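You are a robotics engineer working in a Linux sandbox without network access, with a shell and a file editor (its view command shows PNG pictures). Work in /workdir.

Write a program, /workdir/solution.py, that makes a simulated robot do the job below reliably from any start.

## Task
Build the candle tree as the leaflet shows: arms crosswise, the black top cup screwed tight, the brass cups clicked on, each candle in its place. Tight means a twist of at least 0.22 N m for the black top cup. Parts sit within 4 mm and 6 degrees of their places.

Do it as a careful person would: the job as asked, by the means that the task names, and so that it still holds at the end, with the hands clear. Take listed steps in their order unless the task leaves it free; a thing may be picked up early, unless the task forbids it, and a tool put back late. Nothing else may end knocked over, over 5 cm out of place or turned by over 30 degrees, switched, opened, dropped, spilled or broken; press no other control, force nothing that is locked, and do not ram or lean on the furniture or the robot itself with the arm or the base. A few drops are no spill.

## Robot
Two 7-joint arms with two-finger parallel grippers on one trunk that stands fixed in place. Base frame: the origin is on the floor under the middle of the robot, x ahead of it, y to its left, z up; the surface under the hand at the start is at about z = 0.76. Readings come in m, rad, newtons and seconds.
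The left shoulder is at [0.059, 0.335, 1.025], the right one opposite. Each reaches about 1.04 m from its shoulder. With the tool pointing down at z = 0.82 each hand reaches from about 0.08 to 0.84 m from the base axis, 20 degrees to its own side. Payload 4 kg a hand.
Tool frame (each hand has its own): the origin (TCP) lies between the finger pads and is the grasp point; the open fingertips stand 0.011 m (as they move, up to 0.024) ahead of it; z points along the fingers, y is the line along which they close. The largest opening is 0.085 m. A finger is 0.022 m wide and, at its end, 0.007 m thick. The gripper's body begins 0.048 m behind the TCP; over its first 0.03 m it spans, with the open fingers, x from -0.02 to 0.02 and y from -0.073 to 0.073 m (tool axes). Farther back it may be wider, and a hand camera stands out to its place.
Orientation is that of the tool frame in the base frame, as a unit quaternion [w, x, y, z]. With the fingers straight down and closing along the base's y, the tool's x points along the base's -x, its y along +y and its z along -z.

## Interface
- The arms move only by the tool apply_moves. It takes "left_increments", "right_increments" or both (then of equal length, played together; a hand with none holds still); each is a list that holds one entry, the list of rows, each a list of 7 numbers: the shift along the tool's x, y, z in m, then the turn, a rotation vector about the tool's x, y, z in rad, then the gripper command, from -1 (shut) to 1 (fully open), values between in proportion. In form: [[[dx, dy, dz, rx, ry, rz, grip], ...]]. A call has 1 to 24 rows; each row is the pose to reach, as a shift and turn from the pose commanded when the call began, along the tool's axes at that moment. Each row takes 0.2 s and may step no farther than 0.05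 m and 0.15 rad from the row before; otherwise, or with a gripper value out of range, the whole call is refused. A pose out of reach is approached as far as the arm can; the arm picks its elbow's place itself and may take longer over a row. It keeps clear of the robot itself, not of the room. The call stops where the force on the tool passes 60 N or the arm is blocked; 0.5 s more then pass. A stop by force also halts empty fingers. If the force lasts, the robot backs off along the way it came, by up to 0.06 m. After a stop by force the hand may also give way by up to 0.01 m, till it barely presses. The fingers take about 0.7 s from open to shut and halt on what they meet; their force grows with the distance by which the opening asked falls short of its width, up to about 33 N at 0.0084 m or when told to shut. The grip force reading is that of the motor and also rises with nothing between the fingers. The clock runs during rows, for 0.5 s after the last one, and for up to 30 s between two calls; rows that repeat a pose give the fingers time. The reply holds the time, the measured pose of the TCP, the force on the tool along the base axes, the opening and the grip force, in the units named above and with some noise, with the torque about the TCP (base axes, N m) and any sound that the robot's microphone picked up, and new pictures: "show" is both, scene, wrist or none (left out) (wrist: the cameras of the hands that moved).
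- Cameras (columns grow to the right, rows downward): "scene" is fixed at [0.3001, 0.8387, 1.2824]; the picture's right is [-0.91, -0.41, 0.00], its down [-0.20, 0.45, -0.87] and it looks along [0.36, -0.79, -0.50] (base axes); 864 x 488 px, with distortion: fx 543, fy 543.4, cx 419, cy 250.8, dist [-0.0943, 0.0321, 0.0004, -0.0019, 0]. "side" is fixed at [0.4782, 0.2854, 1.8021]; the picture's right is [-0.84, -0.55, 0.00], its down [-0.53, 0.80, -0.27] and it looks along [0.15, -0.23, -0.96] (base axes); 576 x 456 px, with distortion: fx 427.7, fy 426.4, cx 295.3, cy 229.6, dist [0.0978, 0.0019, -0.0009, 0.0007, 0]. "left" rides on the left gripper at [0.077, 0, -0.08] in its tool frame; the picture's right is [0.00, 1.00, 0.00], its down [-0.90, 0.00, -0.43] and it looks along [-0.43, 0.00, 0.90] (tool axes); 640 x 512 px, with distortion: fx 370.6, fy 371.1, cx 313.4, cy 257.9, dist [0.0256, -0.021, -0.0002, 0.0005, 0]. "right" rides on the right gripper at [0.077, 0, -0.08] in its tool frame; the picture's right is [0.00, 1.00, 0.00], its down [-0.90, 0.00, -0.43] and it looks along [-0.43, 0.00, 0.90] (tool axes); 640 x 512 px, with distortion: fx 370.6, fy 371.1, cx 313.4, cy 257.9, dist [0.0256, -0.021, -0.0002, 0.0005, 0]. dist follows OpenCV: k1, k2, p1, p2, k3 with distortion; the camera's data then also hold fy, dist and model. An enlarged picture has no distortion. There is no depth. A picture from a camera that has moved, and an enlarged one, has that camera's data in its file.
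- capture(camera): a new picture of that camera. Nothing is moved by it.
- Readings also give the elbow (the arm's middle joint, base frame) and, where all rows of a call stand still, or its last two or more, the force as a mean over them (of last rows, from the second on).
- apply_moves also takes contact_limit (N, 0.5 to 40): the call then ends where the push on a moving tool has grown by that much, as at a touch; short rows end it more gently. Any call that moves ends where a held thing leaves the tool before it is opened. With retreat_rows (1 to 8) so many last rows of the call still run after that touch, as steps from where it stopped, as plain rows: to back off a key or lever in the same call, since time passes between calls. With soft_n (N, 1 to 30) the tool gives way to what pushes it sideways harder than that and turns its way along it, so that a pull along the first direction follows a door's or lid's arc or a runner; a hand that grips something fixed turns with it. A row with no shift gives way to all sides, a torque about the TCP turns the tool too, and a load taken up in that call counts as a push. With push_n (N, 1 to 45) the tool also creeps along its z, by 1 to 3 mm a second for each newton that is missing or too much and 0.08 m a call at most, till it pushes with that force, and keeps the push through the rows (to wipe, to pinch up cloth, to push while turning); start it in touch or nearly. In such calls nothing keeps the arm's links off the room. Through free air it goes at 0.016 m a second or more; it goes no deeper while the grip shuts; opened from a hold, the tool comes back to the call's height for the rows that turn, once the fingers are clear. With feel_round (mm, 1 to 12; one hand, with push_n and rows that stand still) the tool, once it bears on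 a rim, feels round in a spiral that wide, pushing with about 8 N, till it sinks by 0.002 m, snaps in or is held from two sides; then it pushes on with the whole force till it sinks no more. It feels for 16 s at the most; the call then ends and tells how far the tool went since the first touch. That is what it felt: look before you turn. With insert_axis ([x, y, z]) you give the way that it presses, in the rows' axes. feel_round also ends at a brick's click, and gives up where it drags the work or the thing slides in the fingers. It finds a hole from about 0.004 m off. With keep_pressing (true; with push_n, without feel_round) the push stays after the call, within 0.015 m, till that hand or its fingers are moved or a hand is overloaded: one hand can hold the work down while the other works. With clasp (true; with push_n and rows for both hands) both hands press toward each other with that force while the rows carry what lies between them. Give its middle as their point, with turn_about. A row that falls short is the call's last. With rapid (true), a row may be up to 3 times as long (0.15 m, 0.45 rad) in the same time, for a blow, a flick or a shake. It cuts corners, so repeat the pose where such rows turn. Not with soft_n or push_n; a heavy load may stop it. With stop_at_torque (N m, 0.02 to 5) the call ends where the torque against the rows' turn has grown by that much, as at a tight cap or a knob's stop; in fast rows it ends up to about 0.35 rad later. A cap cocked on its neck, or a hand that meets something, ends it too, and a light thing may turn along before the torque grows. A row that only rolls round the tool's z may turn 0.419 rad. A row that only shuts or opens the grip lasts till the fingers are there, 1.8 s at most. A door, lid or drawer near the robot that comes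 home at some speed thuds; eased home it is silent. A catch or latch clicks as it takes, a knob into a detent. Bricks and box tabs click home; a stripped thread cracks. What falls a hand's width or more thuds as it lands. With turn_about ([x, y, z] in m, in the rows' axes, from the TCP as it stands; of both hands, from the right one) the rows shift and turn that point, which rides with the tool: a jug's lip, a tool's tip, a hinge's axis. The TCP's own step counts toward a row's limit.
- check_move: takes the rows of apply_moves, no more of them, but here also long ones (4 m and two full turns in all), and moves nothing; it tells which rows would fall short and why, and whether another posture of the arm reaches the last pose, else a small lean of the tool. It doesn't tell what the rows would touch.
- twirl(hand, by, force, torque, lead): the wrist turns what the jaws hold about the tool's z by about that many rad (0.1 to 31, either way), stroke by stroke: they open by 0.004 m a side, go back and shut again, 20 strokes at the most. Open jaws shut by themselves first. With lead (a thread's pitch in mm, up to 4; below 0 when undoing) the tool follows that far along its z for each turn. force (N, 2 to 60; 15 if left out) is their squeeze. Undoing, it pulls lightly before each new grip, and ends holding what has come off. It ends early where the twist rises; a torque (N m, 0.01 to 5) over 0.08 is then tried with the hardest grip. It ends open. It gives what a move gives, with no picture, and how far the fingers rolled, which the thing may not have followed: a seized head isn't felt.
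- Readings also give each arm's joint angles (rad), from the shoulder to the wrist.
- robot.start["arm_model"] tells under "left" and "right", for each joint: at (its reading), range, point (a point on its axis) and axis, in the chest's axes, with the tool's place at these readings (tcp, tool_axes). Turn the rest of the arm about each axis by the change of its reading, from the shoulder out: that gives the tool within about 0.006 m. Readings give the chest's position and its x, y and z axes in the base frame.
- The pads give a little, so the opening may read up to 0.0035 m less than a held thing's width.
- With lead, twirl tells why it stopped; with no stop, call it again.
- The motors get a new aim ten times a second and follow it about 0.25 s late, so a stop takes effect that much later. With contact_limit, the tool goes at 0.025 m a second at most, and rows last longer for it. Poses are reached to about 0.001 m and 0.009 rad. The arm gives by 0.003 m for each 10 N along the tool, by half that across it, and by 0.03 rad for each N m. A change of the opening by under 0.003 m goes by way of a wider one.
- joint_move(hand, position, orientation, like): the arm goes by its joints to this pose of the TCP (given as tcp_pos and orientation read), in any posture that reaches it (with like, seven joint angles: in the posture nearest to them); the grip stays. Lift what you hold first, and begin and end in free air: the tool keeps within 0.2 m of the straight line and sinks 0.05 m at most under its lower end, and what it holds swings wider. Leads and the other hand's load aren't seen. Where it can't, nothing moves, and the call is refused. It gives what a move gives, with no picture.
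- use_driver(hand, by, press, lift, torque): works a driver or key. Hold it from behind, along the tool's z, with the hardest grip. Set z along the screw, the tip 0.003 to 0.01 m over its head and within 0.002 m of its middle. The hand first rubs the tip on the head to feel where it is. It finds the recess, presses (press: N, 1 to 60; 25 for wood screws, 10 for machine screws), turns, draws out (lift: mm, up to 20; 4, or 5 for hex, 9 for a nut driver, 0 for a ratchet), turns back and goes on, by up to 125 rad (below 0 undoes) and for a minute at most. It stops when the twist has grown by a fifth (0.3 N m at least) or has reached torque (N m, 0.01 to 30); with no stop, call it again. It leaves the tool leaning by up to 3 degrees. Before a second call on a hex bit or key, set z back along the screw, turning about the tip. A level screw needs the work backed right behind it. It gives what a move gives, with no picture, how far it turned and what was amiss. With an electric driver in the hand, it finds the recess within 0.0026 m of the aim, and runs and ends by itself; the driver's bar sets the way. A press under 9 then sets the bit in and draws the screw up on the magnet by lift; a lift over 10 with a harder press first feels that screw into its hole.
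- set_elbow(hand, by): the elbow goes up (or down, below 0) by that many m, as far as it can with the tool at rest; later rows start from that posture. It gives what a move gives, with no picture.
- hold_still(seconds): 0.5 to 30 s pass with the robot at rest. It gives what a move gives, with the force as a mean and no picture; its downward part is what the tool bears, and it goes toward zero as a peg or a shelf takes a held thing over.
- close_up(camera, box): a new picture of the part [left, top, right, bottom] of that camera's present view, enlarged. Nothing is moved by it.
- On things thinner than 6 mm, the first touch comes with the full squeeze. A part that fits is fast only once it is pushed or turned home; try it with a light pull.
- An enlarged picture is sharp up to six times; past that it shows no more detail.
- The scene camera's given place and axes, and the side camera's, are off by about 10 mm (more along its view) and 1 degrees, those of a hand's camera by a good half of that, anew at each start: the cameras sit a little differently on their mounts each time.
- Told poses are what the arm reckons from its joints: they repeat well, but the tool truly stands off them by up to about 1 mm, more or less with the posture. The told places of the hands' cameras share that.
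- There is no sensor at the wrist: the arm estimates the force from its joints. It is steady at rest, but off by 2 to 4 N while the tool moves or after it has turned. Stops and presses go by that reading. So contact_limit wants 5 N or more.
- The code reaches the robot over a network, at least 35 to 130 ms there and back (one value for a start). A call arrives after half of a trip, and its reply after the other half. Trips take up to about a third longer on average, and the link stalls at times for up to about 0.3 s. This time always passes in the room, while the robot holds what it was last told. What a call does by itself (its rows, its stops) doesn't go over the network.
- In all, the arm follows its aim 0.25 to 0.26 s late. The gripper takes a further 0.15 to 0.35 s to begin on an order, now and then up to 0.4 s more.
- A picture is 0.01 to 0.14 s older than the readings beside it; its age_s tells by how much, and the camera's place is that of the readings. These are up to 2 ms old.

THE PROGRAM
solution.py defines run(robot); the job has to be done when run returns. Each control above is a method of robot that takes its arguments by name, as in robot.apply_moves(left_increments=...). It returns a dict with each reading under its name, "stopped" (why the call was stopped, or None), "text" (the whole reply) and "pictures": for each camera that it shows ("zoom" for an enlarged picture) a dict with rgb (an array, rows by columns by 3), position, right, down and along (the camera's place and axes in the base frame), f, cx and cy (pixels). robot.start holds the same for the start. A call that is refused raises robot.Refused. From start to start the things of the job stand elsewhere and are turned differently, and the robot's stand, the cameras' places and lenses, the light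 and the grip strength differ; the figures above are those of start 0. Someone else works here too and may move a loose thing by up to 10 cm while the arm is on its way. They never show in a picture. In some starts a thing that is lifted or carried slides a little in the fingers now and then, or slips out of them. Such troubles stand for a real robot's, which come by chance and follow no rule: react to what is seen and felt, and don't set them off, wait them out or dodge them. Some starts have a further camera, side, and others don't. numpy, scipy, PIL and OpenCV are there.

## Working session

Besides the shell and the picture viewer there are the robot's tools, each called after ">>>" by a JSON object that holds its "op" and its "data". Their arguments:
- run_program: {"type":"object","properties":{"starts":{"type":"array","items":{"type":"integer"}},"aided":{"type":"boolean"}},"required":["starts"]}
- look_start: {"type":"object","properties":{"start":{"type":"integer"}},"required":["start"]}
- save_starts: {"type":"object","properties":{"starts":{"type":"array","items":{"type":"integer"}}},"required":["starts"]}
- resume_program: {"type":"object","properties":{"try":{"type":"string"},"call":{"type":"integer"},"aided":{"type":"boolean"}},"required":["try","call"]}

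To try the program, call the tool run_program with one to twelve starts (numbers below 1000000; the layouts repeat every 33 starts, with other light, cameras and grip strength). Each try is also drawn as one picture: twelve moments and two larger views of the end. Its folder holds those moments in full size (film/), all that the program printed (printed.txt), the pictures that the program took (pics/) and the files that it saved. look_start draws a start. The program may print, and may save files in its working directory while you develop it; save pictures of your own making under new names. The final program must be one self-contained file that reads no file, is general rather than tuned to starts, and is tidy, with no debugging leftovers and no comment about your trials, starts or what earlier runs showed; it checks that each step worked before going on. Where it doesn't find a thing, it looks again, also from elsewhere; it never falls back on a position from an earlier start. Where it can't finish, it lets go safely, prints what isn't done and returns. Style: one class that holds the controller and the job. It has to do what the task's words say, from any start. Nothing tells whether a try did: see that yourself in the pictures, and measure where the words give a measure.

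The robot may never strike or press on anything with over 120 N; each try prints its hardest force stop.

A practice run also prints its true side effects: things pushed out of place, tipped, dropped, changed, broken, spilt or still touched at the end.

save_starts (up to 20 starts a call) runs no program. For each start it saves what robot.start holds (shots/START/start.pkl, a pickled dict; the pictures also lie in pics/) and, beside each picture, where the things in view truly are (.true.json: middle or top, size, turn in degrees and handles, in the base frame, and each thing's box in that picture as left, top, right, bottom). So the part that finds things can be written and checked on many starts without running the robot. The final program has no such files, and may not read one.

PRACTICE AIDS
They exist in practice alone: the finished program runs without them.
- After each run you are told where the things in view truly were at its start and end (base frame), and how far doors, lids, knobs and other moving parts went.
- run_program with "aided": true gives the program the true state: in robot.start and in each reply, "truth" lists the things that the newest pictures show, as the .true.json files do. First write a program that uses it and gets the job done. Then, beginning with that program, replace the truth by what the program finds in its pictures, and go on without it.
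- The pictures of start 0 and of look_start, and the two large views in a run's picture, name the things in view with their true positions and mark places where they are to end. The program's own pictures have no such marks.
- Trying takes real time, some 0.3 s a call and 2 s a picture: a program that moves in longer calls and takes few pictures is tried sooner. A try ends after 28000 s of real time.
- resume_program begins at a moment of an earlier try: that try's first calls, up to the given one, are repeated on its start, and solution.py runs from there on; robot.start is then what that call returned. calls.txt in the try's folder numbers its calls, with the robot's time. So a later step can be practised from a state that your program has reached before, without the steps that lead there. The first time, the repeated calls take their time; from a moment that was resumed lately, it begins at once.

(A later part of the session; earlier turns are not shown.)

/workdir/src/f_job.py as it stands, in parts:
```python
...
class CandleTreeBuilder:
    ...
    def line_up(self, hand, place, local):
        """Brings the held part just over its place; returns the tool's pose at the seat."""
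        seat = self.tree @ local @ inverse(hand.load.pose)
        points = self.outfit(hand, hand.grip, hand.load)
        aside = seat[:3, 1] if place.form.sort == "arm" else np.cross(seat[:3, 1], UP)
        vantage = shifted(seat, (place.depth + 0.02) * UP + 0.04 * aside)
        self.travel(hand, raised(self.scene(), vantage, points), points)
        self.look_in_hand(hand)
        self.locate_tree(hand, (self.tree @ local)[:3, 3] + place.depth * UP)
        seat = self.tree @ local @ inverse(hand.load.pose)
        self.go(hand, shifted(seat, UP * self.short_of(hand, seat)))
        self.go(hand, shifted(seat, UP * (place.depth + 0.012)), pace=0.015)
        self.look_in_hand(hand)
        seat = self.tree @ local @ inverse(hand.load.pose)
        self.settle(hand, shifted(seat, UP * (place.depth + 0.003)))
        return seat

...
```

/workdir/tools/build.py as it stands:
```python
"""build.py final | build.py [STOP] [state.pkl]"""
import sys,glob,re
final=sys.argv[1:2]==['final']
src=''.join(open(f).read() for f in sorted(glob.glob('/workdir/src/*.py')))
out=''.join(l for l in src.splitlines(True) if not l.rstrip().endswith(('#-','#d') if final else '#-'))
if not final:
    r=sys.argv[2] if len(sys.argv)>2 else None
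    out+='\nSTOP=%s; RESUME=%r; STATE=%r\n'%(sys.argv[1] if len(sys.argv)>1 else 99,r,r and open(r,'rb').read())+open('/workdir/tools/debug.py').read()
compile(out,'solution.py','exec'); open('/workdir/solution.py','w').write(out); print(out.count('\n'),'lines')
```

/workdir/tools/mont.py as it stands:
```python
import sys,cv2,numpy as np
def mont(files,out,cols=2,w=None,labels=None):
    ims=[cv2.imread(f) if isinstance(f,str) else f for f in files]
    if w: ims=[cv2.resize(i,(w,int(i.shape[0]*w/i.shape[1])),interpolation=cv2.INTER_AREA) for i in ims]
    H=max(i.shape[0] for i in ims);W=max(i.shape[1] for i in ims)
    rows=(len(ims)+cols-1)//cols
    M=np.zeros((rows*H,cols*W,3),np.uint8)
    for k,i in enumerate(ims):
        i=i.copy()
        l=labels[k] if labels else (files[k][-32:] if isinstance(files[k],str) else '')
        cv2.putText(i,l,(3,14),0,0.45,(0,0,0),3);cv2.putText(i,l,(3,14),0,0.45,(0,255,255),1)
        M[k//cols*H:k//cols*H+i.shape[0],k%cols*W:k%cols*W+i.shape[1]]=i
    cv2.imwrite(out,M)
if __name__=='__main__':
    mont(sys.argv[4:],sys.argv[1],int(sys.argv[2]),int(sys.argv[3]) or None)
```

```bash
cd /workdir; ls runs | tail -5; ls runs/022_start21; cat runs/022_start21/log.txt | cut -c1-230
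```

```text
019_start29
020_start21
021_start21
022_start21
022_start3
calls.txt
f0036_measure_post.jpg
f0039_sight.jpg
f0042_sight.jpg
f0046_look_in_hand.jpg
f0047_locate_tree.jpg
f0048_locate_tree.jpg
f0051_look_in_hand.jpg
f0062_sight.jpg
f0068_examine.jpg
f0071_sight.jpg
f0074_sight.jpg
f0080_look_in_hand.jpg
f0081_locate_tree.jpg
f0082_locate_tree.jpg
f0085_look_in_hand.jpg
f0093_sight.jpg
f0099_sight.jpg
f0104_sight.jpg
f0109_look_in_hand.jpg
f0110_locate_tree.jpg
f0111_locate_tree.jpg
f0114_look_in_hand.jpg
f0124_sight.jpg
film
film.png
log.txt
pics
printed.txt
solution.py
state0036.pkl
state0062.pkl
state0068.pkl
state0093.pkl
state0124.pkl
      #1 5s l face_forward 20 [494.3 226.5 1049.8] F [1.9 1.1 1.3] Tz 0.0 w85.1
      #2 6s l face_forward 2 [494.1 225.8 1049.6] F [0.8 2.6 1.2] Tz 0.17 w85.1
      #3 10s r face_forward 20 [502.4 -207.6 1018.3] F [-3.  -3.   2.3] Tz -0.02 w85.1
      #4 11s r face_forward 2 [502.3 -207.5 1018.4] F [-2.7 -2.3  1.9] Tz 0.08 w85.1
      #5 16s l travel 19 [414.1 520.3 1075.4] F [2.1 0.7 2.1] Tz -0.07 w85.1 q [-0.3 -0.   0.4  1.9 -0.3  1.   0.9]
      #7 19s l travel 12 [414.5 320.1 1075.1] F [0.8 1.8 1.5] Tz 0.0 w85.1 q [-0.1 -0.2 -0.1  2.  -0.   0.9  0. ]
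      #9 22s l travel 12 [415.0 119.7 1074.9] F [0.7 1.6 1.2] Tz -0.03 w85.1 q [ 0.1  0.  -0.7  1.8  0.4  1.  -1. ]
      #11 26s l travel 12 [664.8 120.4 1075.0] F [1.9 1.5 0.9] Tz 0.0 w85.1 q [ 0.1  0.6 -0.6  1.2  0.6  1.1 -0.7]
      #13 29s l travel 12 [664.4 319.9 1075.1] F [2.  1.5 0.7] Tz 0.0 w85.1 q [-0.4  0.5 -0.7  1.3  0.4  1.  -0.3]
      #15 32s l travel 12 [664.9 520.2 1075.1] F [1.9 1.5 2.1] Tz -0.02 w85.1 q [-0.8  0.6 -0.7  1.2  0.3  1.   0.1]
      #17 35s l park 11 [514.1 569.3 1075.5] F [2.1 2.2 0.7] Tz 0.06 w85.1 q [-1.3  0.3 -0.9  1.6  0.1  0.9  0.4]
      #18 40s r travel 19 [415.3 -480.2 1075.1] F [-2.9 -2.3  0.7] Tz 0.24 w85.1 q [-0.4 -0.1  0.2  1.9 -0.3  0.9  0.7]
      #20 43s r travel 12 [415.2 -279.8 1075.3] F [-1.6 -1.1  0.5] Tz 0.21 w85.1 q [-0.3 -0.2 -0.4  2.  -0.   0.9 -0.1]
      #22 47s r travel 12 [414.7 -80.2 1075.5] F [-3.2 -2.   1.7] Tz 0.27 w85.1 q [ 0.   0.2 -1.   1.8  0.6  1.1 -1.2]
      #24 50s r travel 12 [665.3 -79.8 1075.5] F [-1.7 -2.5  1.3] Tz 0.35 w85.1 q [ 0.1  0.7 -0.8  1.1  0.8  1.2 -0.9]
      #26 53s r travel 12 [665.3 -279.7 1075.5] F [-2.8 -1.9  1.7] Tz 0.21 w85.1 q [-0.4  0.6 -0.9  1.3  0.7  1.1 -0.5]
      #28 56s r travel 12 [665.3 -479.9 1075.1] F [-1.1 -0.7  0.5] Tz 0.23 w85.1 q [-0.8  0.6 -1.   1.2  0.6  1.1 -0.1]
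      #30 59s r park 11 [515.6 -568.9 1075.5] F [-2.  -2.9  0.5] Tz 0.32 w85.1 q [-1.5  0.5 -1.3  1.6  0.4  1.   0.2]
 survey [0.96, 0.93] green bead [0.581 0.501 0.775] 0 r0.51; long arm [0.596 0.39  0.786] 0 r0.70; red bead [0.486 0.342 0.787] 0 r0.72; short arm [0.596 0.335 0.785] 0 r0.72; white bead [0.552 0.273 0.782] 0 r0.39; black top cup 
      #31 77s l travel 19 [536.2 212.2 915.4] F [1.6 0.7 2.6] Tz 0.06 w85.1 q [-0.3  0.4 -0.7  2.   0.5  0.4 -0.2]
      #33 80s l travel 12 [450.7 158.6 915.6] F [2.  0.7 1.3] Tz 0.19 w85.1 q [-0.   0.3 -0.5  2.2  0.5  0.3 -0.5]
      #35 84s l travel 12 [466.3 57.6 914.8] F [-0.7  1.1  1.5] Tz 0.12 w85.1 q [ 0.4  0.4 -0.4  2.   0.6  0.4 -0.8]
   #36 fit measure_post post q0.61 moved [0.2 -0.3 -0.1] [ 0.  -0.1 14.6] err [1.0 -0.7 -0.1] tilt 0/0 dyaw 41.6
 post [556.7 108.7 760.0] 153.428 err [0.7 -1.3 0.0] tilt 0/0 dyaw 0.4
== #36 84s real 114s filled 0
 take green bead [581.1 501.2 775.0] lean 0 left cost 0.6 tilt 1.00 [-9.6 0.0 23.9] twist -0.6>-0.8 to [556.7 108.7 782.0]
      #38 90s l travel 19 [571.9 504.5 833.3] F [0.6 1.9 1.5] Tz -0.2 w53.3 q [-0.5  0.9  0.4  2.1  1.2 -1.2 -0.3]
   #39 fit sight green bead q0.42 moved [-0.1 -1.5 0.6] [-0.2 -1.  -0.1] err [1.0 -1.3 0.6] tilt 1/0
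   sight cover 0.79
      #40 91s l settle 2 [572.0 502.7 833.2] F [0.8 1.9 1.9] Tz -0.29 w53.3
      #41 94s l take 3 [571.8 503.2 785.2] F [ 0.3 -0.8  1. ] Tz 0.35 w53.3
   #42 fit sight green bead q0.47 moved [-0.6 0.1 1.0] [ 0.1 -0.2  0.2] err [0.4 -1.2 1.0] tilt 0/0
   sight cover 0.78
      #43 95s l settle 2 [571.8 503.1 784.3] F [ 0.4 -0.5  1. ] Tz 0.26 w53.3
      #44 97s l set_fingers 3 [571.8 503.1 784.2] F [ 0.6 -0.5  0.7] Tz 0.22 w38.1
      #45 102s l travel 20 [540.9 156.0 947.2] F [-0.8 -0.7  0.1] Tz 0.25 w38.1 q [-0.   0.6  0.2  2.   1.8 -1.2 -0.7]
   #46 fit look_in_hand green bead q0.51 moved [0.4 0.0 -0.0] [0.  1.3 0.1] err [-0.0 -1.3 0.7] tilt 1/0
   #47 fit locate_tree tree q0.85 moved [-0.4 -0.5 0.0] [-0. -0.  0.] err [0.3 -1.8 0.0] tilt 0/0 dyaw 0.4
   #48 fit locate_tree tree q0.92 moved [-0.0 0.0 0.0] [-0. -0.  0.] err [0.3 -1.8 0.1] tilt 0/0 dyaw 0.4
      #49 104s l line_up 3 [552.9 117.0 947.3] F [-1.3 -0.1 -0.6] Tz 0.34 w38.1
      #50 105s l line_up 2 [553.1 117.1 937.4] F [-1.1 -1.4  0.7] Tz 0.55 w38.1
   #51 fit look_in_hand green bead q0.35 moved [0.0 0.0 -0.2] [-0.1 -0.4 -0.1] err [-0.9 -0.9 0.8] tilt 0/1
      #52 106s l settle 2 [553.2 117.4 928.1] F [-1.5 -1.6  0.3] Tz 0.33 w38.1
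      #53 107s l settle 1 [553.2 117.4 928.1] F [-0.8 -1.5  0. ] Tz 0.27 w38.1
      #54 108s l settle 1 [553.1 117.5 929.6] F [-1.3 -1.5 -0.6] Tz 0.37 w38.1
      #55 108s l settle 1 [554.2 117.0 928.2] F [-0.9 -1.7  0. ] Tz 0.31 w38.1
      #56 109s l settle 1 [552.6 116.9 928.2] F [-0.5 -1.4 -0.6] Tz 0.36 w38.1
      #57 113s l lower 15 [552.3 117.0 902.0] F [-1.   0.5  0.6] Tz 0.23 w38.1
      #58 118s l lower 20 [552.7 116.7 806.8] F [ 0.  -0.3  2. ] Tz -0.23 w38.1
      #59 118s l lower 1 [552.7 116.7 806.8] F [-0.3  0.   2.7] Tz -0.01 w38.1
 slide_on green bead True [-0.6 -0.6 1.2]
      #60 120s l set_fingers 3 [553.0 116.9 805.7] F [0.3 0.2 0.7] Tz 0.06 w53.3
      #61 122s l rise 9 [553.0 117.2 945.9] F [ 1.1  0.5 -0.4] Tz -0.06 w53.3
   #62 fit sight green bead q0.83 moved [-0.2 -0.3 1.2] [-0.2 -0.4 -0. ] err [0.1 -1.1 1.3] tilt 0/0
   sight cover 1.00
== #62 122s real 183s filled 1
      #63 129s l travel 19 [512.2 501.8 920.6] F [ 2.2 -0.2 -0.9] Tz 0.03 w85.1 q [ 0.1  0.4  0.8  2.   2.2 -0.6 -1.9]
      #65 132s l travel 12 [445.9 374.4 920.9] F [1.3 1.4 0.8] Tz 0.08 w85.1 q [ 0.7  0.2  1.   2.3  2.5 -0.3 -2.4]
      #67 135s l travel 12 [536.4 263.3 920.4] F [ 1.3  1.  -0.7] Tz -0.09 w85.1 q [ 1.   0.5  1.   2.1  2.4 -0.5 -2.7]
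   #68 fit examine long arm q0.63 moved [-0.0 -0.0 0.2] [-0.1 -0.   0. ] err [0.5 -1.5 0.4] tilt 1/0 dyaw -0.3
== #68 135s real 197s filled 1
 take long arm [595.5 388.5 786.4] lean 0 left cost 2.2 tilt 0.30 [-30.4 0.0 27.8] twist -0.1>-0.0 to [556.3 108.2 812.1]
      #70 141s l travel 12 [563.9 388.2 844.7] F [ 2.1 -0.1  0.3] Tz -0.02 w41.4 q [ 0.4  0.6  0.7  1.9  2.2 -0.6 -2.2]
   #71 fit sight long arm q0.70 moved [-0.3 0.0 0.8] [ 0.7 -2.8  0.2] err [0.2 -1.5 1.2] tilt 3/0 dyaw -0.1
   sight cover 0.83
      #72 142s l settle 2 [563.4 388.1 844.3] F [ 2.8 -0.1  0.5] Tz 0.04 w41.4
      #73 145s l take 2 [562.0 388.1 805.9] F [-1.4  0.  -0.6] Tz 0.01 w41.4
   #74 fit sight long arm q0.62 moved [0.1 0.3 0.4] [ 0.8  1.8 -0.1] err [0.3 -1.3 1.6] tilt 1/0 dyaw -0.3
   sight cover 0.76
      #75 146s l settle 2 [563.5 388.9 806.0] F [-1.3  0.5 -1.6] Tz -0.03 w41.4
      #76 147s l settle 1 [565.4 388.0 805.9] F [-1.4  0.4 -1.3] Tz 0.01 w41.4
      #77 148s l settle 1 [564.7 389.5 806.6] F [-0.9 -0.8 -0.9] Tz -0.18 w41.4
      #78 150s l set_fingers 3 [564.7 389.6 807.1] F [-1.2  0.2 -0.3] Tz -0.09 w28.1
      #79 154s l travel 20 [510.6 86.7 952.6] F [-2.7  0.3 -0.4] Tz -0.02 w28.1 q [ 1.1  0.5  0.9  1.8  2.5 -0.8 -2.6]
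   #80 fit look_in_hand long arm q0.63 moved [-0.4 -0.0 2.1] [ 0.  -1.7 -0.2] err [-1.0 -0.1 -0.3] tilt 2/0 dyaw 0.5
   #81 fit locate_tree tree q0.79 moved [-0.8 0.4 0.7] [-0. -0.  0.] err [-0.5 -1.4 0.8] tilt 0/0 dyaw 0.4
   #82 fit locate_tree tree q0.89 moved [0.1 0.0 -0.1] [-0. -0.  0.] err [-0.4 -1.4 0.6] tilt 0/0 dyaw 0.4
      #83 156s l line_up 3 [527.2 122.9 953.5] F [-2.  -0.1 -0.1] Tz -0.12 w28.1
      #84 157s l line_up 2 [527.2 123.4 943.8] F [-1.1 -0.1 -0.3] Tz -0.06 w28.1
   #85 fit look_in_hand long arm q0.52 moved [0.1 -0.0 -0.3] [0.  0.6 0.1] err [-0.9 -0.7 0.2] tilt 1/2 dyaw 0.3
      #86 158s l settle 2 [527.2 123.2 935.2] F [-1.7  0.4 -0.4] Tz 0.02 w28.1
      #87 159s l settle 1 [528.3 122.5 935.0] F [-0.9  1.3  0. ] Tz -0.09 w28.1
      #88 160s l settle 1 [528.2 122.4 934.9] F [-1.4  1.   0. ] Tz -0.12 w28.1
      #89 164s l lower 15 [527.7 122.4 906.6] F [-0.6 -0.6 -0.7] Tz 0.28 w28.1
      #90 167s l lower 14 [528.0 122.4 841.9] F [ 1.   1.  -0.2] Tz -0.11 w28.1
 slide_on long arm True [0.1 -0.0 0.3]
      #91 169s l set_fingers 3 [528.0 122.5 841.8] F [0.9 0.3 0.4] Tz -0.04 w40.7
      #92 171s l rise 7 [527.4 122.7 943.0] F [ 0.4  0.2 -1.7] Tz -0.32 w40.7
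   #93 fit sight long arm q0.63 moved [0.0 -0.3 -1.2] [ 0.8  0.1 -0.3] err [-0.3 -0.7 -0.5] tilt 1/0 dyaw 0.2
   sight cover 0.87
== #93 171s real 245s filled 2
      #94 176s l park 18 [515.1 569.9 1074.9] F [ 0.7 -0.2 -1.5] Tz -0.15 w40.7 q [ 0.2  0.4  1.1  1.6  2.4 -1.2 -2. ]
      #95 186s l unwind 0 [515.4 569.4 1075.4] F [ 0.6  0.7 -0.4] Tz -0.14 w40.7 q [-0.7  0.2 -0.1  1.6 -0.3  1.   0.7]
 take red bead [486.0 342.0 787.0] lean 0 right cost 0.5 tilt 1.00 [-9.7 0.0 31.4] twist -0.5>-0.4 to [555.7 108.6 822.6]
      #97 193s r travel 20 [491.4 11.9 953.7] F [-2.2 -2.2  0.3] Tz 0.28 w52.5 q [ 0.5  0.4 -0.4  2.1  1.8  0.4 -1.9]
      #98 196s r travel 13 [477.3 336.4 849.1] F [-0.7 -2.   1.7] Tz 0.39 w52.5 q [ 1.   1.1 -0.4  1.4  2.   0.8 -2.1]
   #99 fit sight red bead q0.96 moved [0.5 -0.4 1.1] [ 0.2  0.  -0. ] err [1.5 -0.4 1.1] tilt 0/0
   sight cover 0.89
      #100 197s r settle 2 [477.3 336.4 849.3] F [-0.7 -2.   1.4] Tz 0.37 w52.5
      #101 199s r settle 1 [479.2 336.8 848.2] F [-1.3 -1.8  1.3] Tz 0.35 w52.5
      #102 200s r settle 1 [478.2 335.8 848.1] F [-1.2 -1.9  0.9] Tz 0.19 w52.5
      #103 202s r take 3 [477.9 336.7 802.2] F [-0.1  0.2  0.1] Tz 0.04 w52.2
   #104 fit sight red bead q0.82 moved [0.3 0.0 0.7] [0.1 0.1 0. ] err [1.8 -0.4 0.7] tilt 0/0
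   sight cover 0.92
      #105 204s r settle 2 [477.7 336.8 800.2] F [-0.3 -0.9 -0.2] Tz 0.22 w52.2
      #106 205s r settle 1 [478.7 336.0 800.3] F [-0.7 -1.   0.1] Tz 0.23 w52.5
      #107 207s r set_fingers 3 [478.7 336.1 800.3] F [-1.6 -0.9  0.2] Tz 0.07 w37.7
      #108 211s r travel 16 [509.3 92.4 953.9] F [-0.4  1.4  0.7] Tz -0.02 w37.7 q [ 0.8  0.6 -0.4  2.   2.   0.8 -2.4]
   #109 fit look_in_hand red bead q0.81 moved [0.8 -0.1 -0.6] [ 0.  -0.2  0.1] err [1.4 -0.5 0.4] tilt 0/0
   #110 fit locate_tree tree q0.70 moved [1.3 1.4 0.1] [ 0.1 -0.1 -0.7] err [1.0 -0.0 0.7] tilt 0/0 dyaw -0.3
   #111 fit locate_tree tree q0.74 moved [-0.0 -0.5 0.4] [ 0.1 -0.   0.1] err [1.0 -0.4 1.1] tilt 0/0 dyaw -0.2
      #112 213s r line_up 3 [549.1 105.5 954.0] F [-2.4 -1.3 -1.1] Tz 0.14 w37.7
      #113 214s r line_up 2 [548.8 106.1 944.6] F [-0.8 -1.3 -1. ] Tz 0.32 w37.7
   #114 fit look_in_hand red bead q0.73 moved [0.0 -0.0 -0.0] [-0.  -0.1  0. ] err [0.9 0.2 0.2] tilt 0/0
      #115 215s r settle 2 [548.3 106.4 936.0] F [-0.4 -0.2  0.3] Tz 0.08 w37.7
      #116 216s r settle 1 [548.4 106.7 936.5] F [-1.   0.1  0.4] Tz -0.02 w37.7
      #117 217s r settle 1 [548.4 106.5 936.2] F [-0.9  0.3  0.3] Tz -0.03 w37.7
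      #118 218s r settle 1 [547.3 107.1 937.7] F [-1.1  0.6  0.2] Tz -0.01 w37.7
      #119 218s r settle 1 [548.1 106.1 935.9] F [-1.5  0.1 -0.3] Tz 0.04 w37.7
      #120 222s r lower 15 [547.7 106.5 909.3] F [ 0.2  0.4 -0.3] Tz -0.07 w37.7
      #121 225s r lower 13 [547.9 106.3 853.3] F [0.6 0.5 0.6] Tz 0.02 w37.7
 slide_on red bead True [-0.0 -0.3 -0.1]
      #122 227s r set_fingers 3 [547.8 106.3 853.4] F [-0.1  0.8 -0.1] Tz -0.01 w52.5
      #123 229s r rise 6 [547.8 105.9 945.8] F [-0.1 -0.4  0.5] Tz 0.07 w52.5
   #124 fit sight red bead q0.99 moved [-0.4 0.1 0.0] [ 0.1 -0.1 -0. ] err [1.7 -0.2 1.1] tilt 0/0
   sight cover 0.98
== #124 229s real 330s filled 3
END #124 229s real 330s
```

```bash
cd /workdir && tail -3 runs/022_start21/calls.txt | cut -c1-200; cd runs/022_start21 && python ../../tools/mont.py /workdir/v/m.png 3 520 f0042_sight.jpg f0046_look_in_hand.jpg f0048_locate_tree.jpg f0071_sight.jpg f0074_sight.jpg f0080_look_in_hand.jpg f0085_look_in_hand.jpg f0110_locate_tree.jpg f0114_look_in_hand.jpg; cd /workdir; python tools/build.py
```

```text
122 227.0 s apply_moves
123 228.9 s apply_moves
124 229.0 s close_up
1611 lines
```

View /workdir/v/m.png

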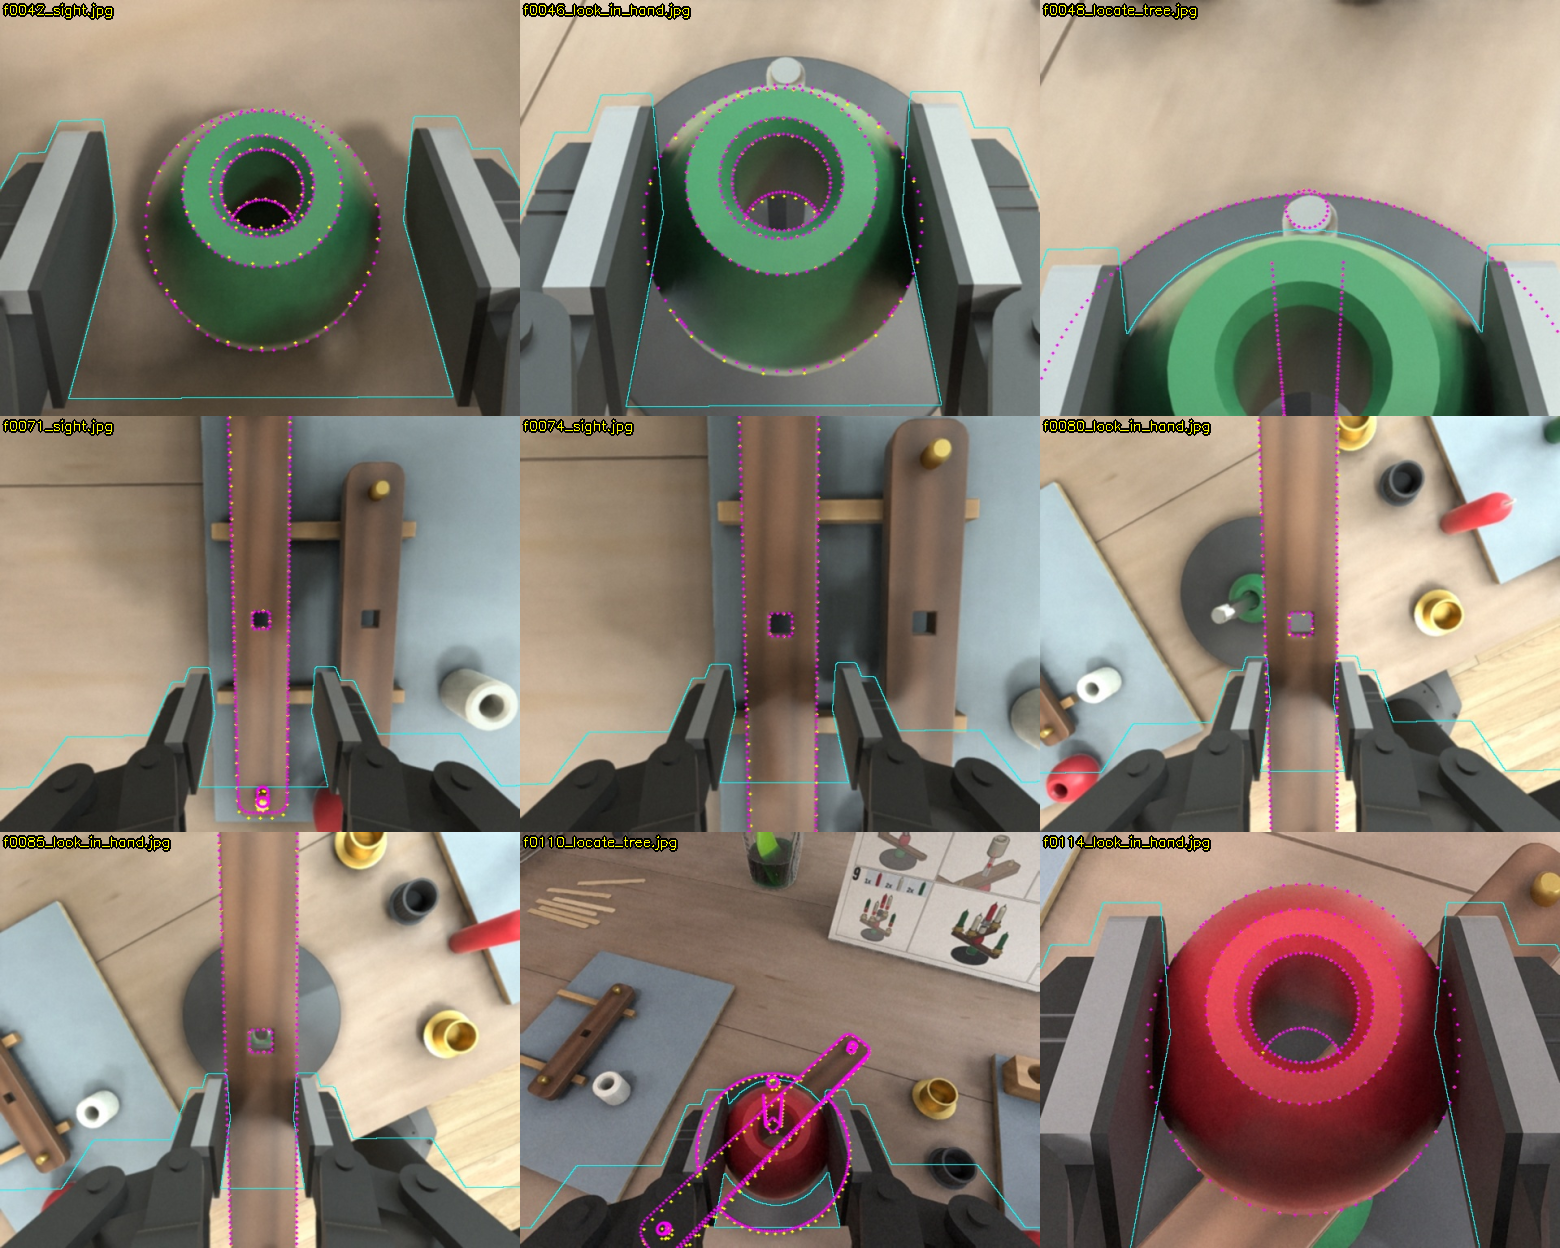

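```bash
cd /workdir && sed -i 's/UP + 0.04 \* aside)/UP + 0.055 * aside)/' src/f_job.py && python tools/build.py && cat tools/sub.py tools/last.sh tools/summ.py
```

```text
1611 lines
import re
def sub(path,*pairs):
    s=open(path).read()
    for a,b in zip(pairs[::2],pairs[1::2]):
        assert s.count(a)==1,(s.count(a),a); s=s.replace(a,b)
    open(path,'w').write(s)
def redef(path,*texts):
    """replace whole def (function or method) by name; 'name:' prefix line picks another old name"""
    s=open(path).read()
    for t in texts:
        t=t.strip('\n'); old=None
        if re.match(r'\w+:\n',t+'\n'): old,t=(t+'\n').split(':\n',1); t=t.rstrip('\n')
        name=old or re.search(r'def (\w+)',t)[1]
        m=re.search(r'^( *)def %s\(.*\n(?:(?:\1 .*)?\n)*'%name,s,re.M); assert m,name
        tail=m[0][len(m[0].rstrip('\n')):]
        s=s[:m.start()]+(t+tail if t else '')+s[m.end():]
    open(path,'w').write(s)
d=$(ls -d runs/* | tail -1); cut -c1-${1:-260} $d/log.txt
import json,glob,sys,pickle
for s in sys.argv[1:]:
    things={}
    d=pickle.load(open(f'shots/{s}/start.pkl','rb'))
    for f in sorted(glob.glob(f'shots/{s}/pics/*.true.json')):
        for t in json.load(open(f))['things']:
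            things.setdefault((t['name'],tuple(t['centre'])),t)
    print('== start',s,list(d['pictures']),d['left_tcp_pos'],d['right_tcp_pos'],d['chest position'], 'scene',d['pictures']['scene']['position'])
    for k,t in sorted(things.items()):
        print('  %-20s'%t['name'],t['centre'],t['size'],t['yaw'],t['tilt'],t['foot_top_z'],{a:b for a,b in t.items() if a not in('name','centre','size','yaw','tilt','foot_top_z','box')} or '')
```

>>> {"op": "run_program", "data": {"starts": [21,3,4,5], "aided": true}}

```text
start 21: the program crashed; ended at 755 s after 424 calls; force stops 0; side effects: none; picture: runs/023_start21/film.png
truly, at the start (base frame, m): candle tree base middle [0.556, 0.11, 0.831], turned -117.0 degrees; wide green bead middle [0.58, 0.501, 0.775], turned -160.0 degrees; round red bead middle [0.485, 0.342, 0.787], turned -7.0 degrees; slim white bead middle [0.551, 0.274, 0.782], turned -73.0 degrees; long wooden arm middle [0.595, 0.39, 0.786], turned 0.0 degrees; short wooden arm middle [0.595, 0.335, 0.786], turned 0.0 degrees; green taper candle middle [0.643, -0.275, 0.807], turned 104.0 degrees; green taper candle middle [0.563, -0.177, 0.807], turned 159.0 degrees; white taper candle middle [0.622, -0.2, 0.807], turned -77.0 degrees; white taper candle middle [0.473, -0.245, 0.807], turned -171.0 degrees; red taper candle middle [0.534, -0.075, 0.798], turned -59.0 degrees; black top cup middle [0.584, -0.044, 0.775], turned -177.0 degrees; brass candle cup middle [0.452, -0.172, 0.777], turned -36.0 degrees; brass candle cup middle [0.647, -0.028, 0.775], turned -2.0 degrees; brass candle cup middle [0.552, -0.265, 0.784], turned -92.0 degrees; brass candle cup middle [0.468, -0.029, 0.775], turned 116.0 degrees
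truly, at the end (base frame, m): candle tree base middle [0.555, 0.11, 0.831], turned -118.0 degrees; wide green bead middle [0.554, 0.11, 0.797], turned 143.0 degrees; round red bead middle [0.555, 0.11, 0.84], turned -10.0 degrees; slim white bead middle [0.555, 0.111, 0.881], turned -38.0 degrees; long wooden arm middle [0.555, 0.11, 0.821], turned -28.0 degrees; short wooden arm middle [0.555, 0.11, 0.867], turned 61.0 degrees; green taper candle middle [0.643, -0.275, 0.807], turned 104.0 degrees; green taper candle middle [0.563, -0.177, 0.807], turned 159.0 degrees; white taper candle middle [0.622, -0.2, 0.807], turned -77.0 degrees; white taper candle middle [0.473, -0.245, 0.807], turned -171.0 degrees; red taper candle middle [0.534, -0.075, 0.798], turned -59.0 degrees; black top cup middle [0.555, 0.11, 0.909], turned 157.0 degrees; brass candle cup middle [0.452, -0.172, 0.777], turned -36.0 degrees; brass candle cup middle [0.641, 0.064, 0.838], turned 19.0 degrees; brass candle cup middle [0.552, -0.265, 0.784], turned -92.0 degrees; brass candle cup middle [0.584, 0.163, 0.883], turned 40.0 degrees
Looking again, as the right hand was held up on its way.
Looking again, as the right hand was held up on its way.
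Traceback (most recent call last):
  File "solution.py", line 1509, in carry_on
    self.advance(steps[0])
    ~~~~~~~~~~~~^^^^^^^^^^
  File "solution.py", line 1584, in g
    r = f(s, *a, **k)
  File "solution.py", line 1472, in advance
    return self.examine(part)
           ~~~~~~~~~~~~^^^^^^
  File "solution.py", line 1154, in examine
    for hand in self.circle(middle_of(part), 0.15 + 0.8 * part.form.reach)]
                ~~~~~~~~~~~^^^^^^^^^^^^^^^^^^^^^^^^^^^^^^^^^^^^^^^^^^^^^^^
  File "solution.py", line 1148, in circle
    self.travel(hand, perch, points)
    ~~~~~~~~~~~^^^^^^^^^^^^^^^^^^^^^
  File "solution.py", line 1046, in travel
    raise Trouble(f"the {hand.side} hand was held up on its way")
<run_path>.Trouble: the right hand was held up on its way

During handling of the above exception, another exception occurred:

Traceback (most recent call last):
  File "solution.py", line 1608, in run
    else: CandleTreeBuilder(robot).build()
          ~~~~~~~~~~~~~~~~~~~~~~~~~~~~~~^^
  File "solution.py", line 1500, in build
    self.carry_on()
    ~~~~~~~~~~~~~^^
  File "solution.py", line 1514, in carry_on
    self.survey()
    ~~~~~~~~~~~^^
  File "solution.py", line 1584, in g
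    r = f(s, *a, **k)
  File "solution.py", line 1234, in survey
    views = [view for hand in hands for view in self.sweep(hand)]
                                                ~~~~~~~~~~^^^^^^
  File "solution.py", line 1220, in sweep
    self.travel(hand, self.perch(hand, eye), self.outfit(hand))
    ~~~~~~~~~~~^^^^^^^^^^^^^^^^^^^^^^^^^^^^^^^^^^^^^^^^^^^^^^^^
  File "solution.py", line 1046, in travel
    raise Trouble(f"the {hand.side} hand was held up on its way")
<run_path>.Trouble: the right hand was held up on its way

start 3: the program ran to its end; ended at 1046 s after 705 calls; force stops 0; side effects: none; picture: runs/023_start3/film.png
truly, at the start (base frame, m): candle tree base middle [0.721, 0.211, 0.831], turned 98.0 degrees; wide green bead middle [0.666, 0.359, 0.784], turned 1.0 degrees; round red bead middle [0.613, 0.587, 0.778], turned -44.0 degrees; slim white bead middle [0.756, 0.371, 0.782], turned -73.0 degrees; long wooden arm middle [0.541, 0.352, 0.769], turned 92.0 degrees; short wooden arm middle [0.713, 0.446, 0.786], turned 2.0 degrees; green taper candle middle [0.661, -0.229, 0.77], turned 163.0 degrees; green taper candle middle [0.6, -0.237, 0.77], turned -4.0 degrees; white taper candle middle [0.616, -0.117, 0.807], turned -158.0 degrees; white taper candle middle [0.625, 0.06, 0.77], turned -179.0 degrees; red taper candle middle [0.738, -0.156, 0.807], turned -169.0 degrees; black top cup middle [0.738, -0.093, 0.784], turned 89.0 degrees; brass candle cup middle [0.577, 0.008, 0.784], turned -118.0 degrees; brass candle cup middle [0.688, -0.257, 0.775], turned 171.0 degrees; brass candle cup middle [0.557, 0.138, 0.775], turned 98.0 degrees; brass candle cup middle [0.544, -0.088, 0.775], turned 130.0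 degrees
truly, at the end (base frame, m): candle tree base middle [0.723, 0.212, 0.831], turned 95.0 degrees; wide green bead middle [0.722, 0.213, 0.797], turned -19.0 degrees; round red bead middle [0.723, 0.213, 0.84], turned -84.0 degrees; slim white bead middle [0.724, 0.212, 0.881], turned -42.0 degrees; long wooden arm middle [0.723, 0.212, 0.821], turned -85.0 degrees; short wooden arm middle [0.723, 0.212, 0.867], turned 4.0 degrees; green taper candle middle [0.732, 0.117, 0.872], turned -7.0 degrees; green taper candle middle [0.715, 0.31, 0.873], turned 78.0 degrees; white taper candle middle [0.782, 0.217, 0.918], turned -128.0 degrees; white taper candle middle [0.662, 0.207, 0.918], turned -167.0 degrees; red taper candle middle [0.723, 0.213, 0.944], turned -149.0 degrees; black top cup middle [0.723, 0.212, 0.909], turned 105.0 degrees; brass candle cup middle [0.715, 0.31, 0.838], turned -75.0 degrees; brass candle cup middle [0.663, 0.208, 0.883], turned -112.0 degrees; brass candle cup middle [0.731, 0.115, 0.838], turned 76.0 degrees; brass candle cup middle [0.783, 0.217, 0.883], turned 167.0 degrees
Looking again, as the black top cup slipped out of the fingers.

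start 4: the program crashed; ended at 967 s after 597 calls; force stops 0; side effects: none; picture: runs/023_start4/film.png
truly, at the start (base frame, m): candle tree base middle [0.675, -0.002, 0.831], turned -71.0 degrees; wide green bead middle [0.589, 0.202, 0.784], turned -101.0 degrees; round red bead middle [0.52, 0.11, 0.778], turned -54.0 degrees; slim white bead middle [0.712, 0.204, 0.782], turned -100.0 degrees; long wooden arm middle [0.66, 0.446, 0.774], turned -158.0 degrees; short wooden arm middle [0.71, 0.316, 0.786], turned 147.0 degrees; green taper candle middle [0.704, -0.175, 0.807], turned 150.0 degrees; green taper candle middle [0.618, -0.132, 0.807], turned 148.0 degrees; white taper candle middle [0.746, -0.15, 0.811], turned -90.0 degrees; white taper candle middle [0.665, -0.16, 0.807], turned -156.0 degrees; red taper candle middle [0.47, -0.133, 0.77], turned 90.0 degrees; black top cup middle [0.512, 0.003, 0.775], turned 173.0 degrees; brass candle cup middle [0.492, -0.286, 0.775], turned 43.0 degrees; brass candle cup middle [0.581, -0.2, 0.784], turned -166.0 degrees; brass candle cup middle [0.513, -0.073, 0.775], turned -94.0 degrees; brass candle cup middle [0.62, -0.291, 0.784], turned -35.0 degrees
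truly, at the end (base frame, m): candle tree base middle [0.675, -0.001, 0.831], turned -73.0 degrees; wide green bead middle [0.676, 0.0, 0.797], turned -97.0 degrees; round red bead middle [0.674, -0.001, 0.84], turned -65.0 degrees; slim white bead middle [0.675, -0.002, 0.881], turned -135.0 degrees; long wooden arm middle [0.675, -0.001, 0.821], turned -159.0 degrees; short wooden arm middle [0.675, -0.001, 0.867], turned 109.0 degrees; green taper candle middle [0.704, -0.175, 0.807], turned 150.0 degrees; green taper candle middle [0.766, 0.033, 0.873], turned 174.0 degrees; white taper candle middle [0.746, -0.15, 0.811], turned -90.0 degrees; white taper candle middle [0.694, -0.057, 0.918], turned -147.0 degrees; red taper candle middle [0.47, -0.133, 0.77], turned 90.0 degrees; black top cup middle [0.675, -0.001, 0.909], turned -105.0 degrees; brass candle cup middle [0.766, 0.034, 0.838], turned 61.0 degrees; brass candle cup middle [0.694, -0.057, 0.883], turned -137.0 degrees; brass candle cup middle [0.655, 0.056, 0.883], turned -122.0 degrees; brass candle cup middle [0.584, -0.036, 0.838], turned 3.0 degrees
Looking again, as the short arm isn't where it was.
Looking again, as the right hand was held up on its way.
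Looking again, as the right hand was held up on its way.
Looking again, as the right hand was held up on its way.
Traceback (most recent call last):
  File "solution.py", line 1509, in carry_on
    self.advance(steps[0])
    ~~~~~~~~~~~~^^^^^^^^^^
  File "solution.py", line 1584, in g
    r = f(s, *a, **k)
  File "solution.py", line 1472, in advance
    return self.examine(part)
           ~~~~~~~~~~~~^^^^^^
  File "solution.py", line 1154, in examine
    for hand in self.circle(middle_of(part), 0.15 + 0.8 * part.form.reach)]
                ~~~~~~~~~~~^^^^^^^^^^^^^^^^^^^^^^^^^^^^^^^^^^^^^^^^^^^^^^^
  File "solution.py", line 1148, in circle
    self.travel(hand, perch, points)
    ~~~~~~~~~~~^^^^^^^^^^^^^^^^^^^^^
  File "solution.py", line 1046, in travel
    raise Trouble(f"the {hand.side} hand was held up on its way")
<run_path>.Trouble: the right hand was held up on its way

During handling of the above exception, another exception occurred:

Traceback (most recent call last):
  File "solution.py", line 1608, in run
    else: CandleTreeBuilder(robot).build()
          ~~~~~~~~~~~~~~~~~~~~~~~~~~~~~~^^
  File "solution.py", line 1500, in build
    self.carry_on()
    ~~~~~~~~~~~~~^^
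  File "solution.py", line 1514, in carry_on
    self.survey()
    ~~~~~~~~~~~^^
  File "solution.py", line 1584, in g
    r = f(s, *a, **k)
  File "solution.py", line 1234, in survey
    views = [view for hand in hands for view in self.sweep(hand)]
                                                ~~~~~~~~~~^^^^^^
  File "solution.py", line 1220, in sweep
    self.travel(hand, self.perch(hand, eye), self.outfit(hand))
    ~~~~~~~~~~~^^^^^^^^^^^^^^^^^^^^^^^^^^^^^^^^^^^^^^^^^^^^^^^^
  File "solution.py", line 1046, in travel
    raise Trouble(f"the {hand.side} hand was held up on its way")
<run_path>.Trouble: the right hand was held up on its way

start 5: the program ran to its end; ended at 899 s after 592 calls; force stops 0; side effects: none; picture: runs/023_start5/film.png
truly, at the start (base frame, m): candle tree base middle [0.714, -0.027, 0.831], turned -93.0 degrees; wide green bead middle [0.659, 0.364, 0.775], turned 140.0 degrees; round red bead middle [0.548, 0.27, 0.778], turned 129.0 degrees; slim white bead middle [0.747, 0.211, 0.782], turned 46.0 degrees; long wooden arm middle [0.733, 0.28, 0.786], turned -3.0 degrees; short wooden arm middle [0.601, 0.121, 0.778], turned -141.0 degrees; green taper candle middle [0.646, -0.361, 0.807], turned -71.0 degrees; green taper candle middle [0.716, -0.202, 0.807], turned 165.0 degrees; white taper candle middle [0.793, -0.176, 0.798], turned -124.0 degrees; white taper candle middle [0.727, -0.281, 0.807], turned -145.0 degrees; red taper candle middle [0.76, -0.226, 0.807], turned -18.0 degrees; black top cup middle [0.665, -0.29, 0.784], turned -90.0 degrees; brass candle cup middle [0.583, 0.015, 0.775], turned -21.0 degrees; brass candle cup middle [0.569, -0.332, 0.784], turned -69.0 degrees; brass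 candle cup middle [0.719, -0.462, 0.775], turned -88.0 degrees; brass candle cup middle [0.583, -0.076, 0.775], turned -126.0 degrees
truly, at the end (base frame, m): candle tree base middle [0.716, -0.027, 0.831], turned -98.0 degrees; wide green bead middle [0.716, -0.028, 0.797], turned 126.0 degrees; round red bead middle [0.716, -0.028, 0.84], turned 96.0 degrees; slim white bead middle [0.716, -0.027, 0.881], turned 63.0 degrees; long wooden arm middle [0.716, -0.027, 0.821], turned -99.0 degrees; short wooden arm middle [0.716, -0.027, 0.867], turned 171.0 degrees; green taper candle middle [0.731, 0.069, 0.872], turned -42.0 degrees; green taper candle middle [0.701, -0.123, 0.872], turned 150.0 degrees; white taper candle middle [0.656, -0.017, 0.919], turned -104.0 degrees; white taper candle middle [0.774, -0.036, 0.918], turned -141.0 degrees; red taper candle middle [0.715, -0.027, 0.944], turned -3.0 degrees; black top cup middle [0.716, -0.027, 0.909], turned -93.0 degrees; brass candle cup middle [0.731, 0.07, 0.837], turned 0.0 degrees; brass candle cup middle [0.657, -0.017, 0.884], turned -31.0 degrees; brass candle cup middle [0.701, -0.124, 0.837], turned -59.0 degrees; brass candle cup middle [0.775, -0.037, 0.883], turned -137.0 degrees
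```

```bash
cd /workdir && grep -n -B6 -A3 '^!!' runs/023_start21/log.txt | cut -c1-330 | head -60; echo; grep -n -B5 -A2 '^!!' runs/023_start4/log.txt | cut -c1-330 | head -60
```

```text
424-   #376 fit sight brass cup q0.73 moved [0.5 0.1 0.9] [ 0.3  0.2 -0. ] err [0.8 -1.3 0.4] tilt 0/1
425-   sight cover 0.94
426-== #376 642s real 1267s filled 8
427-      #377 647s l park 18 [515.6 569.2 1076.2] F [0.7 0.4 0.6] Tz -0.05 w50.0 q [-1.2  0.3 -0.7  1.6 -0.   0.9  0.5]
428-      #378 653s r travel 19 [362.4 -118.3 840.5] F [-1.3 -1.2  0.5] Tz 0.11 w85.1 q [ 0.2  0.5 -0.7  2.5  1.8  0.5 -2.1]
429-      #380 655s r travel 12 [357.0 -150.3 840.8] F [ 0.5 -0.5  0.7] Tz 0.08 w85.1 q [-0.1  0.5 -1.   2.5  1.9  0.6 -2.1] right hand out of reach, approached as far as the arm can: row 5 (row 5: joint 4 at its end (1 is at the shoulder); short by 0.01 
430:!! 380 Looking again, as the right hand was held up on its way.
431-      #381 656s r set_fingers 3 [357.0 -150.2 840.9] F [-0.1 -0.3  0.9] Tz 0.1 w85.1
432-      #382 658s r rise 3 [356.7 -150.3 871.0] F [-1.3 -1.6  1.4] Tz 0.11 w85.1
433-      #383 662s r travel 19 [414.3 -480.2 1075.9] F [-1.2 -1.   1.5] Tz 0.25 w85.1 q [-1.7  0.8 -2.1  1.9  0.9  1.3 -0.5]
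--
447-      #409 712s l park 11 [515.9 568.9 1076.1] F [ 1.3 -0.5 -0.2] Tz -0.05 w85.1 q [-3.  -0.5 -1.9  1.6 -0.9  1.3  1.2]
448-      #410 718s l unwind 0 [514.9 569.3 1075.7] F [0.3 0.3 0.1] Tz -0.1 w85.1 q [-0.7  0.2 -0.1  1.6 -0.3  1.   0.8]
449- survey [0.96, 0.93] brass cup [ 0.552 -0.264  0.784] 0 r0.72; brass cup [ 0.451 -0.171  0.777] 45 r0.62; green candle [ 0.643 -0.274  0.807] 0 r0.66; green candle [ 0.563 -0.176  0.807] 0 r0.64; white candle [ 0.473 -0.244  0.807] 0 r0.79; white candle [ 0.622 -0.199  0.807] 0 r0.71; red candle [ 0.534 -0.074  0.798] 0 r0.7
450-== #410 718s real 1387s filled 8
451-      #411 728s r travel 19 [363.4 -117.6 839.6] F [-0.9 -0.5  1.4] Tz 0.09 w85.1 q [ 1.1  0.4  0.5  2.5  0.5 -0.1 -0.8]
452-      #413 735s r travel 12 [358.8 -148.0 840.2] F [-0.5 -0.9  1.2] Tz 0.11 w85.1 q [-0.   0.5 -0.9  2.5 -1.2 -0.5  1. ] right hand out of reach, approached as far as the arm can: row 5 (row 5: joint 4 at its end (1 is at the shoulder); short by 0.012
453:!! 413 Looking again, as the right hand was held up on its way.
454-      #414 736s r set_fingers 3 [358.6 -147.8 840.1] F [-0.6 -1.4  1.1] Tz 0.14 w85.1
455-      #415 737s r rise 3 [358.4 -147.8 869.4] F [-0.2 -1.3 -1.2] Tz 0.21 w85.1
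456-      #416 742s r travel 19 [414.6 -480.2 1074.3] F [ 0.4 -0.8  1.4] Tz 0.2 w85.1 q [-1.7  0.8 -2.1  1.9 -2.3 -1.3  2.7]

135-== #133 244s real 387s filled 3
136- take short arm [710.4 315.7 785.5] lean 6 left cost 0.1 tilt 0.55 [-6.6 0.0 27.8] twist -0.5>-0.7 to [674.4 -1.5 858.4]
137-      #135 248s l travel 12 [708.4 307.4 793.7] F [-11.2 -10.8  41.3] Tz -0.54 w44.4 q [-0.1  0.9 -0.   1.5 -0.7  0.5  1.3]
138-   #136 fit sight short arm q0.11 moved [1.8 3.0 0.8] [ 0.1 -0.8 -5.3] err [-26.8 -15.3 2.2] tilt 5/6 dyaw 2.8
139-   sight cover -0.29
140:!! 136 Looking again, as the short arm isn't where it was.
141-      #137 250s l set_fingers 3 [708.4 307.4 793.7] F [-11.2 -11.   41.4] Tz -0.51 w44.4
142-      #138 251s l rise 3 [706.9 318.9 796.1] F [-0.7  0.8  1.1] Tz -0.36 w56.4 stopped in row 3 (left hand): the held thing left the tool; the commanded pose is now the measured one
--
577-   #518 fit sight white candle q0.59 moved [-0.3 0.3 0.1] [ 0.3 -1.4 -0.1] err [0.4 0.7 2.4] tilt 1/0
578-   sight cover 0.75
579-== #518 800s real 1588s filled 12
580-      #519 806s r travel 19 [373.4 -78.7 847.1] F [ 1.1 -0.9  0.6] Tz 0.1 w85.2 q [ 0.7  0.4 -0.   2.4  1.8  0.2 -2.1]
581-      #521 811s r travel 12 [363.0 -169.8 848.2] F [ 0.6  0.9 -0.1] Tz -0.13 w85.2 q [-0.4  0.9 -1.5  2.5  1.7  1.  -1.8] right hand out of reach, approached as far as the arm can: row 9 (row 9: joint 4 at its end (1 is at the shoulder); short by 0.017
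582:!! 521 Looking again, as the right hand was held up on its way.
583-      #522 812s r set_fingers 3 [363.1 -169.6 848.2] F [0.1 0.4 0.4] Tz -0.18 w85.2
584-      #523 813s r rise 3 [363.7 -169.9 878.2] F [ 0.3 -1.8  0.7] Tz -0.01 w85.2
--
600-      #551 870s l unwind 0 [515.1 569.7 1075.6] F [-0.3  1.3 -0.4] Tz -0.12 w84.7 q [-0.7  0.2 -0.1  1.6 -0.3  1.   0.7]
601- survey [0.97, 0.95] green candle [ 0.703 -0.176  0.807] 0 r0.60; white candle [ 0.746 -0.15   0.81 ] 0 r0.43; red candle [ 0.471 -0.133  0.77 ] 90 r0.89;
602-== #551 870s real 1691s filled 12
603-      #552 878s r travel 19 [375.2 -79.1 847.2] F [ 1.3 -0.8  1.3] Tz -0.15 w85.2 q [ 1.1  0.4  0.4  2.4  0.6 -0.  -0.9]
604-      #554 880s r travel 12 [366.3 -149.4 847.3] F [1.2 0.  0.3] Tz 0.06 w85.2 q [ 0.7  0.3  0.1  2.5 -0.  -0.1 -0.1] right hand out of reach, approached as far as the arm can: row 7 (row 7: joint 4 at its end (1 is at the shoulder); short by 0.007
605:!! 554 Looking again, as the right hand was held up on its way.
606-      #555 882s r set_fingers 3 [366.4 -149.4 847.3] F [ 0.5 -1.1  0.9] Tz 0.09 w85.2
607-      #556 883s r rise 3 [366.0 -149.7 877.9] F [ 1.3 -0.8  1. ] Tz 0.08 w85.2
--
622-      #583 934s l unwind 0 [514.8 569.4 1075.5] F [-1.1  1.8  1.1] Tz -0.15 w84.7 q [-0.7  0.2 -0.1  1.6 -0.3  1.   0.8]
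623- survey [0.97, 0.95] green candle [ 0.703 -0.175  0.807] 0 r0.58; white candle [ 0.747 -0.149  0.81 ] 0 r0.39; red candle [ 0.47  -0.132  0.77 ] 90 r0.86;
624-== #583 934s real 1787s filled 12
625-      #584 941s r travel 19 [373.4 -78.6 847.2] F [ 1.3 -1.3 -0.5] Tz 0.09 w85.2 q [ 1.1  0.4  0.4  2.4  0.6 -0.  -0.9]
626-      #586 948s r travel 12 [363.3 -164.7 847.6] F [-0.4 -1.5 -0.5] Tz 0.02 w85.2 q [-0.3  0.5 -1.1  2.5 -1.3 -0.6  1.2] right hand out of reach, approached as far as the arm can: row 8 (row 8: joint 4 at its end (1 is at the shoulder); short by 0.006
627:!! 586 Looking again, as the right hand was held up on its way.
628-      #587 949s r set_fingers 3 [363.5 -164.9 847.6] F [ 0.1 -1.5 -0.4] Tz 0.05 w85.2
629-      #588 950s r rise 3 [363.7 -164.6 877.5] F [ 1.3 -0.6  0.1] Tz 0.02 w85.2
```

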